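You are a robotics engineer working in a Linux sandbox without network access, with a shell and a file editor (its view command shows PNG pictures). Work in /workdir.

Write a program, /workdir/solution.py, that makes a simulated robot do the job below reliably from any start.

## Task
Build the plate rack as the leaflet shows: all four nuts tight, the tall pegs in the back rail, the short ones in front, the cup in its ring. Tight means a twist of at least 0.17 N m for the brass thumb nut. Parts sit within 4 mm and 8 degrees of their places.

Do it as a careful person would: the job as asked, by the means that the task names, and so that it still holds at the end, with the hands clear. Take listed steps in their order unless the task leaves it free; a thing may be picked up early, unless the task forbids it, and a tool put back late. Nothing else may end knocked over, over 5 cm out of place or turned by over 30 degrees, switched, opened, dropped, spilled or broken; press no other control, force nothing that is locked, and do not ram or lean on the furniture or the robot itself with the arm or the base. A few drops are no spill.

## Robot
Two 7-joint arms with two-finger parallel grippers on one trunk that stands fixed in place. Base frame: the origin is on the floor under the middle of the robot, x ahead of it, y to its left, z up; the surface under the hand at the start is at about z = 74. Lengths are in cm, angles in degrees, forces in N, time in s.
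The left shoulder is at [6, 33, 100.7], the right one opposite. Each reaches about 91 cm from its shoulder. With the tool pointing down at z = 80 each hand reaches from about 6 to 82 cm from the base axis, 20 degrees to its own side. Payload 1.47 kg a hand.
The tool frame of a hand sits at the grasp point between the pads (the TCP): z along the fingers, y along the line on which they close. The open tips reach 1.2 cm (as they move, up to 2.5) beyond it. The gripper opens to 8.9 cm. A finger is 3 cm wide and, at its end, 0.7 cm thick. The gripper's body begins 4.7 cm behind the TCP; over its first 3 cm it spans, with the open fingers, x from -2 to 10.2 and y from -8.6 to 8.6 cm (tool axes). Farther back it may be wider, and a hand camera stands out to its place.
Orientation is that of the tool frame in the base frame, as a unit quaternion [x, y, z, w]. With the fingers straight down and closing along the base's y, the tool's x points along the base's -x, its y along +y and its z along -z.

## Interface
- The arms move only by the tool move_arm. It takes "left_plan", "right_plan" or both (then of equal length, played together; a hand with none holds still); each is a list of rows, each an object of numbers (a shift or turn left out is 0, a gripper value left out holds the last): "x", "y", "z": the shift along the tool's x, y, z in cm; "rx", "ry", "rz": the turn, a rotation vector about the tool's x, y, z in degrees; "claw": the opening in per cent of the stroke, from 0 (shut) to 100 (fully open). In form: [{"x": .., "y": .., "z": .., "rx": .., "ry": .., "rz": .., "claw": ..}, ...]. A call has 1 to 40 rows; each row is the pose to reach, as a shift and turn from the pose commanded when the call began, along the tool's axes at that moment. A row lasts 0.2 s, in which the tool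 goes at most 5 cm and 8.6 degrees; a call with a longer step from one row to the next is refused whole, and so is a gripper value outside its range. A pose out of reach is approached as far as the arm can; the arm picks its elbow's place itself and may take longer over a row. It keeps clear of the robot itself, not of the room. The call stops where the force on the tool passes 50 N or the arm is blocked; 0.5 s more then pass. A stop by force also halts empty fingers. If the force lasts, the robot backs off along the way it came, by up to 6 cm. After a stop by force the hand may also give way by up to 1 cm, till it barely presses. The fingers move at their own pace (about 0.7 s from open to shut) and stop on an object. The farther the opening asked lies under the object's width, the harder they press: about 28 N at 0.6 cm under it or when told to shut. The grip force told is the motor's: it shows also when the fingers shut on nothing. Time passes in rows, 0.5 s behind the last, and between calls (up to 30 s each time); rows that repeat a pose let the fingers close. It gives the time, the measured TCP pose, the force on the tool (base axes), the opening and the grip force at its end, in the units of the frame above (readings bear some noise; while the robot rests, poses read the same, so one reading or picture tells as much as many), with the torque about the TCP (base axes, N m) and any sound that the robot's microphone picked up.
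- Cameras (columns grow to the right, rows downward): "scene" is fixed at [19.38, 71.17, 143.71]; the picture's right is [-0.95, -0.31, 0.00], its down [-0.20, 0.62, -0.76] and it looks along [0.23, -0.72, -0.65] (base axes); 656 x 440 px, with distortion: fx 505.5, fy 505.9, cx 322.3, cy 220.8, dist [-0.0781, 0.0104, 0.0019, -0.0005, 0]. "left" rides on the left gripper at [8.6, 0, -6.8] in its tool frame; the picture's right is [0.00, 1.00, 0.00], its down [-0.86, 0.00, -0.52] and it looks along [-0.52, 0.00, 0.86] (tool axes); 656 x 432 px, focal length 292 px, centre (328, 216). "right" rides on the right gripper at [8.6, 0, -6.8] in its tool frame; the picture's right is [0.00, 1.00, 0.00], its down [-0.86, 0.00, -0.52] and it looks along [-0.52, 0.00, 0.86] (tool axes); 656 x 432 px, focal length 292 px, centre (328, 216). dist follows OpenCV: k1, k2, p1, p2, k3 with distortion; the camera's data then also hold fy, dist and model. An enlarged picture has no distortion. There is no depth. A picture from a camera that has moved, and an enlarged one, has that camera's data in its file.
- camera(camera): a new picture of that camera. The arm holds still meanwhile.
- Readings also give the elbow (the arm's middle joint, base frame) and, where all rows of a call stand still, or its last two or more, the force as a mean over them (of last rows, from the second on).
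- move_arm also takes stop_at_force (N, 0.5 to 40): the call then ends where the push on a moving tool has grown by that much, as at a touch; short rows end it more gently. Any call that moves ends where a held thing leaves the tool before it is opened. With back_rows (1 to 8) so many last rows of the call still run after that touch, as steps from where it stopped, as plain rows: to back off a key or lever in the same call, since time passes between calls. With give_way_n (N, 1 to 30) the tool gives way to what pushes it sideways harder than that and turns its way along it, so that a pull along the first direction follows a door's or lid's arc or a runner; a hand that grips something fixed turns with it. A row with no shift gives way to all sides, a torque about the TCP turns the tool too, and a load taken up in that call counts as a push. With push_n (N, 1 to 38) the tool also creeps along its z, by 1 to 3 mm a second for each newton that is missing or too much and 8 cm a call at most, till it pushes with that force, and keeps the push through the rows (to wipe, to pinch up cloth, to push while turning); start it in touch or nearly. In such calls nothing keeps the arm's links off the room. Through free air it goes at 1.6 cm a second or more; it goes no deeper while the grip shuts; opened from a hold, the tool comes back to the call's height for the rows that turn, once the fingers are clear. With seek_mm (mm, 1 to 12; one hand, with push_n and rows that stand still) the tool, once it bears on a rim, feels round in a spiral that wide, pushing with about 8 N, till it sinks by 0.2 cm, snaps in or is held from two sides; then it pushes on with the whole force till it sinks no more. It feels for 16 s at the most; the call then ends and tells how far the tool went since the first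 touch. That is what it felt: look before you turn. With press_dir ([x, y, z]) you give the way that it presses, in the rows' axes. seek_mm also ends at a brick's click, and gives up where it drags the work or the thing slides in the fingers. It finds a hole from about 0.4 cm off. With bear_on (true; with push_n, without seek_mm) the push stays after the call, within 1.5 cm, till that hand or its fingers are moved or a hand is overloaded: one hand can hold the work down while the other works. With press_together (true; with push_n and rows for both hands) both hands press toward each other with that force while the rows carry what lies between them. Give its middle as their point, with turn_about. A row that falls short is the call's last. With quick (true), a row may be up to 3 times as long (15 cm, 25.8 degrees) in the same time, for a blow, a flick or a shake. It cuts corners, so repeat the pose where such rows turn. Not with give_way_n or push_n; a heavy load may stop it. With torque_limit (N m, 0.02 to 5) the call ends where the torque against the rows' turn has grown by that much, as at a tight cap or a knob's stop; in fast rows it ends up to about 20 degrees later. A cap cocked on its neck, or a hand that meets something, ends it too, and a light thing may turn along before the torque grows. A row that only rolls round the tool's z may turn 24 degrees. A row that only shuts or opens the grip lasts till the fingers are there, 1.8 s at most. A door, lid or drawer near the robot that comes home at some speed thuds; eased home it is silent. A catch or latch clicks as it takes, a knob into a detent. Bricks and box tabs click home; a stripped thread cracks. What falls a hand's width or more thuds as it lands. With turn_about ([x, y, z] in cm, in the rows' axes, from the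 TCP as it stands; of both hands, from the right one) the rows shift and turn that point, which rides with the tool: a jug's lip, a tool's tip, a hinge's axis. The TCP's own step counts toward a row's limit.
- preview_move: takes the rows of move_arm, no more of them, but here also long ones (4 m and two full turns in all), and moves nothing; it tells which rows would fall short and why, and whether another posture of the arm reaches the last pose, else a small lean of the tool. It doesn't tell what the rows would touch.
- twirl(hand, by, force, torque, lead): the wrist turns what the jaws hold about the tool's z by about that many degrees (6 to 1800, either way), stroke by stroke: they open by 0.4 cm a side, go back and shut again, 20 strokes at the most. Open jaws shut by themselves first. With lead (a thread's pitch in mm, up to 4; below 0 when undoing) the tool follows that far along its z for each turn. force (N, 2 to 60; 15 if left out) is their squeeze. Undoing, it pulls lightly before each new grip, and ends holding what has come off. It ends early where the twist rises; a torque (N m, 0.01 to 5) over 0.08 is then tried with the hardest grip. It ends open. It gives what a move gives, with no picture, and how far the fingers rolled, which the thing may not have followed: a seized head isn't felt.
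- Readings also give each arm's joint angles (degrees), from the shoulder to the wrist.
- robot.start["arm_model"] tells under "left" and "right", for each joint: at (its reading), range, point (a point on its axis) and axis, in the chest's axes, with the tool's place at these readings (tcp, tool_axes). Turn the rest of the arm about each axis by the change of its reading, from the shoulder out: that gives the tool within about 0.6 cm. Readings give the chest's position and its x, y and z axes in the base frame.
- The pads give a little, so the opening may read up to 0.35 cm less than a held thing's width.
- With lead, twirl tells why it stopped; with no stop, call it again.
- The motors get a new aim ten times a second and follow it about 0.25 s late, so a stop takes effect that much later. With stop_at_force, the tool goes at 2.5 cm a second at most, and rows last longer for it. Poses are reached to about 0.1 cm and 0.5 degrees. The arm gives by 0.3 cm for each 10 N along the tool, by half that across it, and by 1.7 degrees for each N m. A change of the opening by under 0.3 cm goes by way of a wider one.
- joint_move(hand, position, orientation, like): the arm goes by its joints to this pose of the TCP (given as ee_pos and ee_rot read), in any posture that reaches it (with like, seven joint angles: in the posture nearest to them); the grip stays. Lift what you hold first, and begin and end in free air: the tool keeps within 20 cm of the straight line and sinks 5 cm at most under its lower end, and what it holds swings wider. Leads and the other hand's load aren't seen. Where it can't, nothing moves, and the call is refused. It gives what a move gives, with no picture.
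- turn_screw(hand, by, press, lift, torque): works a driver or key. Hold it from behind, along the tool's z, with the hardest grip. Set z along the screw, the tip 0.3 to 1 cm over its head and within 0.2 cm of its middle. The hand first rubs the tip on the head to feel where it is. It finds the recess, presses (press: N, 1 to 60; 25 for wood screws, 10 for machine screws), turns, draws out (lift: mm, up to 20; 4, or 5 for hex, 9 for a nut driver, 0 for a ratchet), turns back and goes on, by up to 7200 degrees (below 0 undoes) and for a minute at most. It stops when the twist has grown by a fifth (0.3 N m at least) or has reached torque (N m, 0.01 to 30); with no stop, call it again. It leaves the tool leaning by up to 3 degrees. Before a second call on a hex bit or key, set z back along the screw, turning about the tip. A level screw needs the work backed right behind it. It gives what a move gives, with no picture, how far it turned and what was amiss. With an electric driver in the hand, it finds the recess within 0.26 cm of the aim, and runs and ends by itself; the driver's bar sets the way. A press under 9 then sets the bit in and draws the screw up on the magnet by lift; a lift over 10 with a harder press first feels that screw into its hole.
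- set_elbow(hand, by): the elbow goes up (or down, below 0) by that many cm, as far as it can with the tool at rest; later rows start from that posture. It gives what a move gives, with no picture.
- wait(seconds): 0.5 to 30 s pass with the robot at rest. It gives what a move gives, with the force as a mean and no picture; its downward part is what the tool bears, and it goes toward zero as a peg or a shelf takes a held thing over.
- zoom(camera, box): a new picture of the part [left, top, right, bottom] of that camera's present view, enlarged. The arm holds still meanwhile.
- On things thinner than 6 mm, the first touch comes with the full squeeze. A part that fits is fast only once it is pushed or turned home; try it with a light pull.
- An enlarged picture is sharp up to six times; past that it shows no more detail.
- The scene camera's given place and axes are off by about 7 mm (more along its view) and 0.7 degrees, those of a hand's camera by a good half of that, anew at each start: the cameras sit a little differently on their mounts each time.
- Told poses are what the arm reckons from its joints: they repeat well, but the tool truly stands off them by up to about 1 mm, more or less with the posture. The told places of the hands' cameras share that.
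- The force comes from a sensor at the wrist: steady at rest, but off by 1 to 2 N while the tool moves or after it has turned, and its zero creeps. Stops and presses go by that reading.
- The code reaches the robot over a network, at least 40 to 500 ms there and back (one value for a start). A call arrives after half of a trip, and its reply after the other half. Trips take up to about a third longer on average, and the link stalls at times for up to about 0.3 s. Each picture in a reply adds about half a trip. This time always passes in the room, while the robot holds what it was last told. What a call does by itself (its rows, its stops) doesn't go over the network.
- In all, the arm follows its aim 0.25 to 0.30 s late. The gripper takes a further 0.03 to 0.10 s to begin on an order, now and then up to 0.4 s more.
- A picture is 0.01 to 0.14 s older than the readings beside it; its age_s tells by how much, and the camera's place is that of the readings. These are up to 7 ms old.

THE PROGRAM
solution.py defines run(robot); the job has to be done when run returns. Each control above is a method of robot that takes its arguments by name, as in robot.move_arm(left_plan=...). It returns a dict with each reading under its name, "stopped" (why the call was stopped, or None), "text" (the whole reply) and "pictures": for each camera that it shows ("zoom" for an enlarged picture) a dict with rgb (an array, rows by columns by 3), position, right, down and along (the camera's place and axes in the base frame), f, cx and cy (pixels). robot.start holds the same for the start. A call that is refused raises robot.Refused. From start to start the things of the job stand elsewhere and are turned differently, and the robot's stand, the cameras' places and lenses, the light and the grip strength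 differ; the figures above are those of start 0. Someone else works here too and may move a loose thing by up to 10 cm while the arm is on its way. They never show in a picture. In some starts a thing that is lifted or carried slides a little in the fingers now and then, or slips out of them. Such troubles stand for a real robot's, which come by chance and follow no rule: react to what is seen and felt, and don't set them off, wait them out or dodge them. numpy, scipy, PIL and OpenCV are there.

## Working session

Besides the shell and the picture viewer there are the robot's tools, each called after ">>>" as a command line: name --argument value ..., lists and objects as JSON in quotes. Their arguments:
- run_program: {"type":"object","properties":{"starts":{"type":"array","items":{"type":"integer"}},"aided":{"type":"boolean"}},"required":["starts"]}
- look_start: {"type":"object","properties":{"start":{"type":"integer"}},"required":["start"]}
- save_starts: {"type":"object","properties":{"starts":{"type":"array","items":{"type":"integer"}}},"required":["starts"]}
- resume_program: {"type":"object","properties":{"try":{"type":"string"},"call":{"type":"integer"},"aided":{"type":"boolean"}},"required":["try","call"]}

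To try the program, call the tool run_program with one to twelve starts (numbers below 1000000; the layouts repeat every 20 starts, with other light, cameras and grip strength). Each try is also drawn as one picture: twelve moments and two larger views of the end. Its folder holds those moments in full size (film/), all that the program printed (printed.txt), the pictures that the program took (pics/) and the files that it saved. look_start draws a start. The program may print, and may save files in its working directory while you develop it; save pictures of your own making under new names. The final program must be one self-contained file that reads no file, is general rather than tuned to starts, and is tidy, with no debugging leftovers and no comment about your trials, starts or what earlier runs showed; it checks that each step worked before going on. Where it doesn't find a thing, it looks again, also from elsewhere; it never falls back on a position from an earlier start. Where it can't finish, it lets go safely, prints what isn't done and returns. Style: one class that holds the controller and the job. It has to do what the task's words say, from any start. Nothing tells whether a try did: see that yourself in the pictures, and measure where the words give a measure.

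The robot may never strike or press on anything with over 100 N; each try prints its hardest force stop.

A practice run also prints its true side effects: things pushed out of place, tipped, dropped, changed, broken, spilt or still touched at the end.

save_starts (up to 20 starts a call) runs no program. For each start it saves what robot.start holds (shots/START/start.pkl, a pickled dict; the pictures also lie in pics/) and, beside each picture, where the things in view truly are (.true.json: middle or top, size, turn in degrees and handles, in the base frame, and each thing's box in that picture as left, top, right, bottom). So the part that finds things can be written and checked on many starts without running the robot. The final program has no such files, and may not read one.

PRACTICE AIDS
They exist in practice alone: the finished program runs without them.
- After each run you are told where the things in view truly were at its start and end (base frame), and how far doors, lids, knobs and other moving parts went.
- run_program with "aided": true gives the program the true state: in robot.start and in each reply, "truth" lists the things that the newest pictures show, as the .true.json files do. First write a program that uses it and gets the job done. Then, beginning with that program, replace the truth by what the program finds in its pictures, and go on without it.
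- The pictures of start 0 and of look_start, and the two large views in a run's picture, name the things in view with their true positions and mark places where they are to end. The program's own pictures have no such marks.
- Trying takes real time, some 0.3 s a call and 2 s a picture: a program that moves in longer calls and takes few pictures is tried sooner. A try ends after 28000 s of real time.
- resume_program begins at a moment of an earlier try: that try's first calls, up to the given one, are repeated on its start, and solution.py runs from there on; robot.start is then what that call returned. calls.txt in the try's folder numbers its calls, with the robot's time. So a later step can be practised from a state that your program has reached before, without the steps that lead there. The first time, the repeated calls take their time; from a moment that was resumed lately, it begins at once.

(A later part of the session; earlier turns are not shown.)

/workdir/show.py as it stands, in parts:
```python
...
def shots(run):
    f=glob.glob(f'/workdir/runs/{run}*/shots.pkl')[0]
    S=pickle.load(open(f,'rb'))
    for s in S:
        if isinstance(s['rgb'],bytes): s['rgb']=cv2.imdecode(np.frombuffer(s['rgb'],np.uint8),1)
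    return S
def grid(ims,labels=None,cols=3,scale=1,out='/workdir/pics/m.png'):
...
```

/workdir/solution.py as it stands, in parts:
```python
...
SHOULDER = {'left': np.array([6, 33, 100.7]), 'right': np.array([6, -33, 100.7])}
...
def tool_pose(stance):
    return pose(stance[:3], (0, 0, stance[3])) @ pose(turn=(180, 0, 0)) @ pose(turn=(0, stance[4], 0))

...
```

>>> run_program --starts '[21,22,23,27,28,29]' --aided true

```text
start 21: the program ran to its end; ended at 65 s after 36 calls; force stops 0; side effects: none; picture: runs/008_start21/film.png
truly, at the start (base frame, cm): blue drip board middle [47.3, 24.9, 76.8], turned -91.0 degrees; notched bearer middle [33.6, 54.4, 75.0], turned -60.0 degrees; peg rail middle [27.2, 23.2, 75.0], turned -82.0 degrees; notched bearer middle [59.1, 53.7, 75.0], turned -96.0 degrees; peg rail middle [36.2, 35.4, 75.0], turned -89.0 degrees; short peg middle [59.7, -6.0, 77.9], turned -104.0 degrees; short peg middle [56.2, -5.1, 77.9], turned -104.0 degrees; short peg middle [52.7, -4.2, 77.9], turned -104.0 degrees; short peg middle [49.2, -3.4, 77.9], turned -104.0 degrees; short peg middle [45.7, -2.5, 77.9], turned -104.0 degrees; tall peg middle [58.3, -11.4, 80.1], turned -104.0 degrees; tall peg middle [54.8, -10.5, 80.1], turned -104.0 degrees; tall peg middle [51.3, -9.7, 80.1], turned -104.0 degrees; tall peg middle [47.8, -8.8, 80.1], turned -104.0 degrees; tall peg middle [44.3, -7.9, 80.1], turned -104.0 degrees; cutlery cup middle [28.4, 41.8, 78.5], turned 104.0 degrees
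truly, at the end (base frame, cm): blue drip board middle [47.3, 24.9, 76.8], turned -91.0 degrees; notched bearer middle [33.6, 54.4, 75.0], turned -60.0 degrees; peg rail middle [27.2, 23.2, 75.0], turned -82.0 degrees; notched bearer middle [59.1, 53.7, 75.0], turned -96.0 degrees; peg rail middle [36.2, 35.4, 75.0], turned -89.0 degrees; short peg middle [59.7, -6.0, 77.9], turned -104.0 degrees; short peg middle [56.2, -5.1, 77.9], turned -104.0 degrees; short peg middle [52.7, -4.2, 77.9], turned -104.0 degrees; short peg middle [49.2, -3.4, 77.9], turned -104.0 degrees; short peg middle [45.7, -2.5, 77.9], turned -104.0 degrees; tall peg middle [58.3, -11.4, 80.1], turned -104.0 degrees; tall peg middle [54.8, -10.5, 80.1], turned -104.0 degrees; tall peg middle [51.3, -9.7, 80.1], turned -104.0 degrees; tall peg middle [47.8, -8.8, 80.1], turned -104.0 degrees; tall peg middle [44.3, -7.9, 80.1], turned -104.0 degrees; cutlery cup middle [28.4, 41.8, 78.5], turned 104.0 degrees
STOP None [  2.68   1.73  -0.26  13.34  -1.78 -23.43] time: 32.0
left_ee_pos: [26.98, 27.57, 86.36]
left_ee_rot: [0.941, 0.226, 0.245, -0.057]
left_ft_force: [2.5, -1.8, -5.2]
left_moment: [0.45, 0.04, 0.13]
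left_opening: 8.87
left_finger_force: 0.1
left_joint angles: [101.5, -116.2, -54.2, 181.5, -83.5, 130.8, 113.1]
left_elbow: [15.69, 59.2, 90.48]
l
robot 64.6 real 1797988841.7822227 1797988912.516748

start 22: the program ran to its end; ended at 72 s after 38 calls; force stops 0; side effects: none; picture: runs/008_start22/film.png
truly, at the start (base frame, cm): blue drip board middle [60.6, 23.1, 76.8], turned -86.0 degrees; notched bearer middle [59.8, 51.2, 75.0], turned -79.0 degrees; peg rail middle [42.7, 24.4, 75.0], turned -83.0 degrees; notched bearer middle [43.5, 57.5, 75.0], turned -63.0 degrees; peg rail middle [48.3, 23.1, 75.0], turned -90.0 degrees; short peg middle [75.2, -2.7, 77.9], turned -90.0 degrees; short peg middle [71.6, -2.7, 77.9], turned -90.0 degrees; short peg middle [68.0, -2.7, 77.9], turned -90.0 degrees; short peg middle [64.4, -2.7, 77.9], turned -90.0 degrees; short peg middle [60.8, -2.7, 77.9], turned -90.0 degrees; tall peg middle [75.2, -8.3, 80.1], turned -90.0 degrees; tall peg middle [71.6, -8.3, 80.1], turned -90.0 degrees; tall peg middle [68.0, -8.3, 80.1], turned -90.0 degrees; tall peg middle [64.4, -8.3, 80.1], turned -90.0 degrees; tall peg middle [60.8, -8.3, 80.1], turned -90.0 degrees; cutlery cup middle [46.5, 46.2, 78.5], turned -103.0 degrees
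truly, at the end (base frame, cm): blue drip board middle [60.6, 23.1, 76.8], turned -86.0 degrees; notched bearer middle [59.8, 51.2, 75.0], turned -79.0 degrees; peg rail middle [42.7, 24.4, 75.0], turned -83.0 degrees; notched bearer middle [43.5, 57.5, 75.0], turned -63.0 degrees; peg rail middle [48.3, 23.1, 75.0], turned -90.0 degrees; short peg middle [75.2, -2.7, 77.9], turned -90.0 degrees; short peg middle [71.6, -2.7, 77.9], turned -90.0 degrees; short peg middle [68.0, -2.7, 77.9], turned -90.0 degrees; short peg middle [64.4, -2.7, 77.9], turned -90.0 degrees; short peg middle [60.8, -2.7, 77.9], turned -90.0 degrees; tall peg middle [75.2, -8.3, 80.1], turned -90.0 degrees; tall peg middle [71.6, -8.3, 80.1], turned -90.0 degrees; tall peg middle [68.0, -8.3, 80.1], turned -90.0 degrees; tall peg middle [64.4, -8.3, 80.1], turned -90.0 degrees; tall peg middle [60.8, -8.3, 80.1], turned -90.0 degrees; cutlery cup middle [46.5, 46.2, 78.5], turned -103.0 degrees
robot 70.8 real 1797988820.4336157 1797988904.7611837

start 23: the program ran to its end; ended at 74 s after 36 calls; force stops 0; side effects: none; picture: runs/008_start23/film.png
truly, at the start (base frame, cm): blue drip board middle [44.8, 16.4, 76.8], turned -90.0 degrees; notched bearer middle [43.8, 40.2, 75.0], turned 102.0 degrees; peg rail middle [26.3, 26.6, 75.0], turned -87.0 degrees; notched bearer middle [49.2, 48.5, 75.0], turned 77.0 degrees; peg rail middle [32.6, 17.3, 75.0], turned -88.0 degrees; short peg middle [55.0, -10.1, 77.9], turned -109.0 degrees; short peg middle [51.6, -8.9, 77.9], turned -109.0 degrees; short peg middle [48.2, -7.8, 77.9], turned -109.0 degrees; short peg middle [44.8, -6.6, 77.9], turned -109.0 degrees; short peg middle [41.4, -5.4,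 77.9], turned -109.0 degrees; tall peg middle [53.2, -15.4, 80.1], turned -109.0 degrees; tall peg middle [49.8, -14.2, 80.1], turned -109.0 degrees; tall peg middle [46.4, -13.1, 80.1], turned -109.0 degrees; tall peg middle [43.0, -11.9, 80.1], turned -109.0 degrees; tall peg middle [39.6, -10.7, 80.1], turned -109.0 degrees; cutlery cup middle [33.2, 50.8, 78.5], turned -104.0 degrees
truly, at the end (base frame, cm): blue drip board middle [44.8, 16.4, 76.8], turned -90.0 degrees; notched bearer middle [43.8, 40.2, 75.0], turned 102.0 degrees; peg rail middle [26.3, 26.6, 75.0], turned -87.0 degrees; notched bearer middle [49.2, 48.5, 75.0], turned 77.0 degrees; peg rail middle [32.6, 17.3, 75.0], turned -88.0 degrees; short peg middle [55.0, -10.1, 77.9], turned -109.0 degrees; short peg middle [51.6, -8.9, 77.9], turned -109.0 degrees; short peg middle [48.2, -7.8, 77.9], turned -109.0 degrees; short peg middle [44.8, -6.6, 77.9], turned -109.0 degrees; short peg middle [41.4, -5.4, 77.9], turned -109.0 degrees; tall peg middle [53.2, -15.4, 80.1], turned -109.0 degrees; tall peg middle [49.8, -14.2, 80.1], turned -109.0 degrees; tall peg middle [46.4, -13.1, 80.1], turned -109.0 degrees; tall peg middle [43.0, -11.9, 80.1], turned -109.0 degrees; tall peg middle [39.6, -10.7, 80.1], turned -109.0 degrees; cutlery cup middle [33.2, 50.8, 78.5], turned -104.0 degrees
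STOP None [  1.26   0.89  -0.13   6.76  -0.77 -11.47] time: 35.7
left_ee_pos: [23.57, 21.06, 85.52]
left_ee_rot: [0.959, 0.112, 0.259, -0.03]
left_ft_force: [-0.1, 0.6, 0.1]
left_moment: [-0.07, 0.01, -0.02]
left_opening: 8.88
left_finger_force: 0.0
left_joint angles: [115.1, -99.2, -53.0, 181.1, -78.7, 116.2, 121.4]
left_elbow: [22.3, 57.92, 99.1]
lef
robot 73.3 real 1797988815.9834385 1797988900.753736

start 27: the program ran to its end; ended at 64 s after 36 calls; force stops 0; side effects: none; picture: runs/008_start27/film.png
truly, at the start (base frame, cm): blue drip board middle [47.9, 7.4, 76.8], turned -89.0 degrees; notched bearer middle [60.1, 37.0, 75.0], turned 113.0 degrees; peg rail middle [27.8, 9.4, 75.0], turned -88.0 degrees; notched bearer middle [43.3, 35.1, 75.0], turned -18.0 degrees; peg rail middle [35.0, 10.9, 75.0], turned -88.0 degrees; short peg middle [50.5, -18.1, 77.9], turned -96.0 degrees; short peg middle [46.9, -17.7, 77.9], turned -96.0 degrees; short peg middle [43.4, -17.3, 77.9], turned -96.0 degrees; short peg middle [39.8, -16.9, 77.9], turned -96.0 degrees; short peg middle [36.2, -16.5, 77.9], turned -96.0 degrees; tall peg middle [49.9, -23.6, 80.1], turned -96.0 degrees; tall peg middle [46.3, -23.2, 80.1], turned -96.0 degrees; tall peg middle [42.7, -22.8, 80.1], turned -96.0 degrees; tall peg middle [39.2, -22.4, 80.1], turned -96.0 degrees; tall peg middle [35.6, -22.0, 80.1], turned -96.0 degrees; cutlery cup middle [29.6, 31.5, 78.5], turned 63.0 degrees
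truly, at the end (base frame, cm): blue drip board middle [47.9, 7.4, 76.8], turned -89.0 degrees; notched bearer middle [60.1, 37.0, 75.0], turned 113.0 degrees; peg rail middle [27.8, 9.4, 75.0], turned -88.0 degrees; notched bearer middle [43.3, 35.1, 75.0], turned -18.0 degrees; peg rail middle [35.0, 10.9, 75.0], turned -88.0 degrees; short peg middle [50.5, -18.1, 77.9], turned -96.0 degrees; short peg middle [46.9, -17.7, 77.9], turned -96.0 degrees; short peg middle [43.4, -17.3, 77.9], turned -96.0 degrees; short peg middle [39.8, -16.9, 77.9], turned -96.0 degrees; short peg middle [36.2, -16.5, 77.9], turned -96.0 degrees; tall peg middle [49.9, -23.6, 80.1], turned -96.0 degrees; tall peg middle [46.3, -23.2, 80.1], turned -96.0 degrees; tall peg middle [42.7, -22.8, 80.1], turned -96.0 degrees; tall peg middle [39.2, -22.4, 80.1], turned -96.0 degrees; tall peg middle [35.6, -22.0, 80.1], turned -96.0 degrees; cutlery cup middle [29.6, 31.5, 78.5], turned 63.0 degrees
robot 63.6 real 1797988842.5662475 1797988913.7774465

start 28: the program ran to its end; ended at 63 s after 38 calls; force stops 0; side effects: none; picture: runs/008_start28/film.png
truly, at the start (base frame, cm): blue drip board middle [57.4, 20.5, 76.8], turned -87.0 degrees; notched bearer middle [56.9, 42.8, 75.0], turned -81.0 degrees; peg rail middle [35.7, 21.6, 75.0], turned -88.0 degrees; notched bearer middle [55.7, 50.3, 75.0], turned 93.0 degrees; peg rail middle [43.7, 16.7, 75.0], turned -85.0 degrees; short peg middle [59.1, -6.6, 77.9], turned -67.0 degrees; short peg middle [55.8, -8.1, 77.9], turned -67.0 degrees; short peg middle [52.5, -9.5, 77.9], turned -67.0 degrees; short peg middle [49.2, -10.9, 77.9], turned -67.0 degrees; short peg middle [45.9, -12.3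, 77.9], turned -67.0 degrees; tall peg middle [61.3, -11.8, 80.1], turned -67.0 degrees; tall peg middle [58.0, -13.2, 80.1], turned -67.0 degrees; tall peg middle [54.7, -14.6, 80.1], turned -67.0 degrees; tall peg middle [51.4, -16.1, 80.1], turned -67.0 degrees; tall peg middle [48.1, -17.5, 80.1], turned -67.0 degrees; cutlery cup middle [44.6, 43.5, 78.5], turned -97.0 degrees
truly, at the end (base frame, cm): blue drip board middle [57.4, 20.5, 76.8], turned -87.0 degrees; notched bearer middle [56.9, 42.8, 75.0], turned -81.0 degrees; peg rail middle [35.7, 21.6, 75.0], turned -88.0 degrees; notched bearer middle [55.7, 50.3, 75.0], turned 93.0 degrees; peg rail middle [43.7, 16.7, 75.0], turned -85.0 degrees; short peg middle [59.1, -6.6, 77.9], turned -67.0 degrees; short peg middle [55.8, -8.1, 77.9], turned -67.0 degrees; short peg middle [52.5, -9.5, 77.9], turned -67.0 degrees; short peg middle [49.2, -10.9, 77.9], turned -67.0 degrees; short peg middle [45.9, -12.3, 77.9], turned -67.0 degrees; tall peg middle [61.3, -11.8, 80.1], turned -67.0 degrees; tall peg middle [58.0, -13.2, 80.1], turned -67.0 degrees; tall peg middle [54.7, -14.6, 80.1], turned -67.0 degrees; tall peg middle [51.4, -16.1, 80.1], turned -67.0 degrees; tall peg middle [48.1, -17.5, 80.1], turned -67.0 degrees; cutlery cup middle [44.6, 43.5, 78.5], turned -97.0 degrees
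robot 62.4 real 1797988816.5771239 1797988893.469848

start 29: the program ran to its end; ended at 68 s after 38 calls; force stops 0; side effects: none; picture: runs/008_start29/film.png
truly, at the start (base frame, cm): blue drip board middle [54.9, 16.3, 76.8], turned -91.0 degrees; notched bearer middle [55.2, 38.6, 75.0], turned -85.0 degrees; peg rail middle [38.8, 15.0, 75.0], turned -89.0 degrees; notched bearer middle [42.6, 46.1, 75.0], turned -115.0 degrees; peg rail middle [43.4, 11.5, 75.0], turned -89.0 degrees; short peg middle [67.5, -17.6, 77.9], turned -119.0 degrees; short peg middle [64.4, -15.9, 77.9], turned -119.0 degrees; short peg middle [61.2, -14.1, 77.9], turned -119.0 degrees; short peg middle [58.1, -12.4, 77.9], turned -119.0 degrees; short peg middle [55.0, -10.6, 77.9], turned -119.0 degrees; tall peg middle [64.8, -22.5, 80.1], turned -119.0 degrees; tall peg middle [61.7, -20.8, 80.1], turned -119.0 degrees; tall peg middle [58.5, -19.0, 80.1], turned -119.0 degrees; tall peg middle [55.4, -17.3, 80.1], turned -119.0 degrees; tall peg middle [52.2, -15.5, 80.1], turned -119.0 degrees; cutlery cup middle [38.2, 36.0, 78.5], turned -120.0 degrees
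truly, at the end (base frame, cm): blue drip board middle [54.9, 16.3, 76.8], turned -91.0 degrees; notched bearer middle [55.2, 38.6, 75.0], turned -85.0 degrees; peg rail middle [38.8, 15.0, 75.0], turned -89.0 degrees; notched bearer middle [42.6, 46.1, 75.0], turned -115.0 degrees; peg rail middle [43.4, 11.5, 75.0], turned -89.0 degrees; short peg middle [67.5, -17.6, 77.9], turned -119.0 degrees; short peg middle [64.4, -15.9, 77.9], turned -119.0 degrees; short peg middle [61.2, -14.1, 77.9], turned -119.0 degrees; short peg middle [58.1, -12.4, 77.9], turned -119.0 degrees; short peg middle [55.0, -10.6, 77.9], turned -119.0 degrees; tall peg middle [64.8, -22.5, 80.1], turned -119.0 degrees; tall peg middle [61.7, -20.8, 80.1], turned -119.0 degrees; tall peg middle [58.5, -19.0, 80.1], turned -119.0 degrees; tall peg middle [55.4, -17.3, 80.1], turned -119.0 degrees; tall peg middle [52.2, -15.5, 80.1], turned -119.0 degrees; cutlery cup middle [38.2, 36.0, 78.5], turned -120.0 degrees
robot 67.0 real 1797988820.258834 1797988901.7950516
```

```bash
cd /workdir && python3 - <<'E'
import re,glob,numpy as np
from solution import *
rows=[]
for f in sorted(glob.glob('runs/008*/log.txt')):
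    for l in open(f):
        m=re.match(r'(\w+) \[(.*?)\] e \[(.*?)\] rel (\S+) q \[(.*?)\]',l)
        h=m[1];s=np.array(m[2].split(),float);e=np.array(m[3].split(),float);q=np.array(m[5].split(','),float)
        T=tool_pose(s);d=T[:3,3]-24.7*T[:3,2]-SHOULDER[h];al=d@T[:3,2];pe=np.linalg.norm(d-al*T[:3,2])
        rows.append((np.hypot(al,pe-7.6),pe,np.hypot(*d[:2]),f[14:16],h[0],s,e,float(m[4]),q))
rows.sort(key=lambda r:r[0])
np.set_printoptions(linewidth=200,suppress=True)
for r in rows[:12]+rows[-8:]: print('%.0f %.0f %.0f'%r[:3],*r[3:5],r[5].round(),r[6],r[7],r[8].round())
E=np.array([r[6] for r in rows]);print(E.std(0),np.abs(E).max(0))
d=np.array([r[8][6]*(1 if r[4]=='l' else -1)-r[7] for r in rows]);print(np.percentile(d,[0,5,50,95,100]))
E
python3 - <<'E'
from show import *
S=shots('008_start29')
grid([s['rgb'] for s in S],[s['tag'] for s in S],4,.7)
E
```

```text
13 20 20 28 l [33. 19. 85.  0. 31.] [-0.01  0.    0.03  0.08  0.21  0.14] 27.0 [ 15. -38.  20. 181. -28.  10.  60.]
15 22 22 22 l [39. 24. 85.  0. 31.] [-0.04 -0.03 -0.04 -0.25 -0.15  0.05] 16.0 [ -2. -24.  10. 174. -53.  -0.  61.]
17 24 24 27 l [24. 10. 85.  0. 31.] [ 0.01  0.03 -0.06 -0.11  0.21 -0.03] 51.0 [-60.  49. 126. 168. -78.  70. 122.]
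17 21 21 23 l [ 26.  27.  86. -87.   0.] [-0.09 -0.07 -0.01 -0.    0.16 -0.08] -70.0 [ 72. -80. -57. 169. -56.  86. -24.]
18 25 19 21 l [ 29.   9.  97. -55.  35.] [ 0.01 -0.1   0.12  0.36 -0.4  -0.15] -10.0 [ 86. -71. -46. 167. -60.  49.  29.]
18 25 25 29 l [34. 13. 85.  0. 31.] [ 0.02 -0.01 -0.   -0.25 -0.15  0.05] 35.0 [-78.  44. 118. 164. -88.  56. 106.]
19 23 23 21 l [ 27.  23.  86. -82.   0.] [-0.07 -0.02  0.01  0.18 -0.31 -0.19] -57.0 [ 83. -74. -59. 166. -56.  82. -11.]
20 28 26 21 l [41. 25. 88.  0. 25.] [ 0.06 -0.11  0.05  0.52 -0.04 -0.24] 13.0 [ 75. -54. -62. 160. -78.  54.  70.]
21 25 25 21 l [31. 29. 88.  0.  0.] [ 0.01 -0.09 -0.05  0.34  0.11 -0.34] 8.0 [  88. -100.  -62.  158.  -67.  110.   68.]
21 25 25 23 l [29. 22. 88.  0.  0.] [ 0.03 -0.06  0.06 -0.23  0.11 -0.11] 26.0 [102. -95. -62. 158. -66. 105.  83.]
22 29 24 23 l [ 27.   1.  97. -55.  35.] [-0.02 -0.14 -0.05 -0.11  0.01 -0.18] 2.0 [ 99. -51. -44. 160. -62.  38.  46.]
22 27 25 23 l [36. 36. 95. 60. 31.] [-0.02  0.03 -0.03 -0.16 -0.13  0.07] 54.0 [-30. -58.  42. 164.  11.  49.  55.]
46 53 53 28 l [56. 50. 87.  3.  0.] [ 0.   -0.   -0.02  0.   -0.    0.25] -16.0 [-18.  17.  -1. 112.   0.  51. -17.]
47 52 52 28 l [ 57.  28.  92. -90.   0.] [ 0.02 -0.02 -0.02  0.16  0.   -0.16] -85.0 [ 12.  11.  -7. 111.   2.  58. -86.]
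47 54 54 22 l [60. 33. 86.  0.  0.] [-0.01  0.06  0.06 -0.11 -0.23  0.23] -0.0 [ 31.  23. -34. 110.  16.  52. -12.]
47 45 52 29 l [ 42.   7.  90. 100.  25.] [-0.01 -0.08  0.   -0.19  0.15  0.16] 135.0 [-10.  26.  61. 107. -34.  86. 164.]
50 55 55 22 l [ 63.  -2.  94. -40.  30.] [-0.01  0.08  0.03 -0.19 -0.08 -0.1 ] -8.0 [ 44.  24. -14. 103.  22.  26. -24.]
50 55 55 22 l [ 61.  31.  92. -90.   0.] [ 0.04  0.06  0.03  0.   -0.16 -0.08] -88.0 [ 19.  18. -19. 103.   6.  60. -92.]
50 55 55 29 l [ 55. -14.  94. -40.  30.] [-0.04  0.06 -0.01 -0.07  0.1   0.19] 4.0 [-13.  56.  79.  97. -78.  54.  46.]
50 57 57 22 l [60. 51. 87. 11.  0.] [-0.02  0.02  0.    0.03 -0.34 -0.14] -8.0 [-11.  25.  -8. 101.   4.  55. -10.]
[0.03696467 0.05883415 0.0368239  0.16780081 0.16340951 0.15704819] [0.13 0.25 0.16 0.52 0.49 0.44]
[-33.9  -27.87  15.4   56.68  71.3 ]
```

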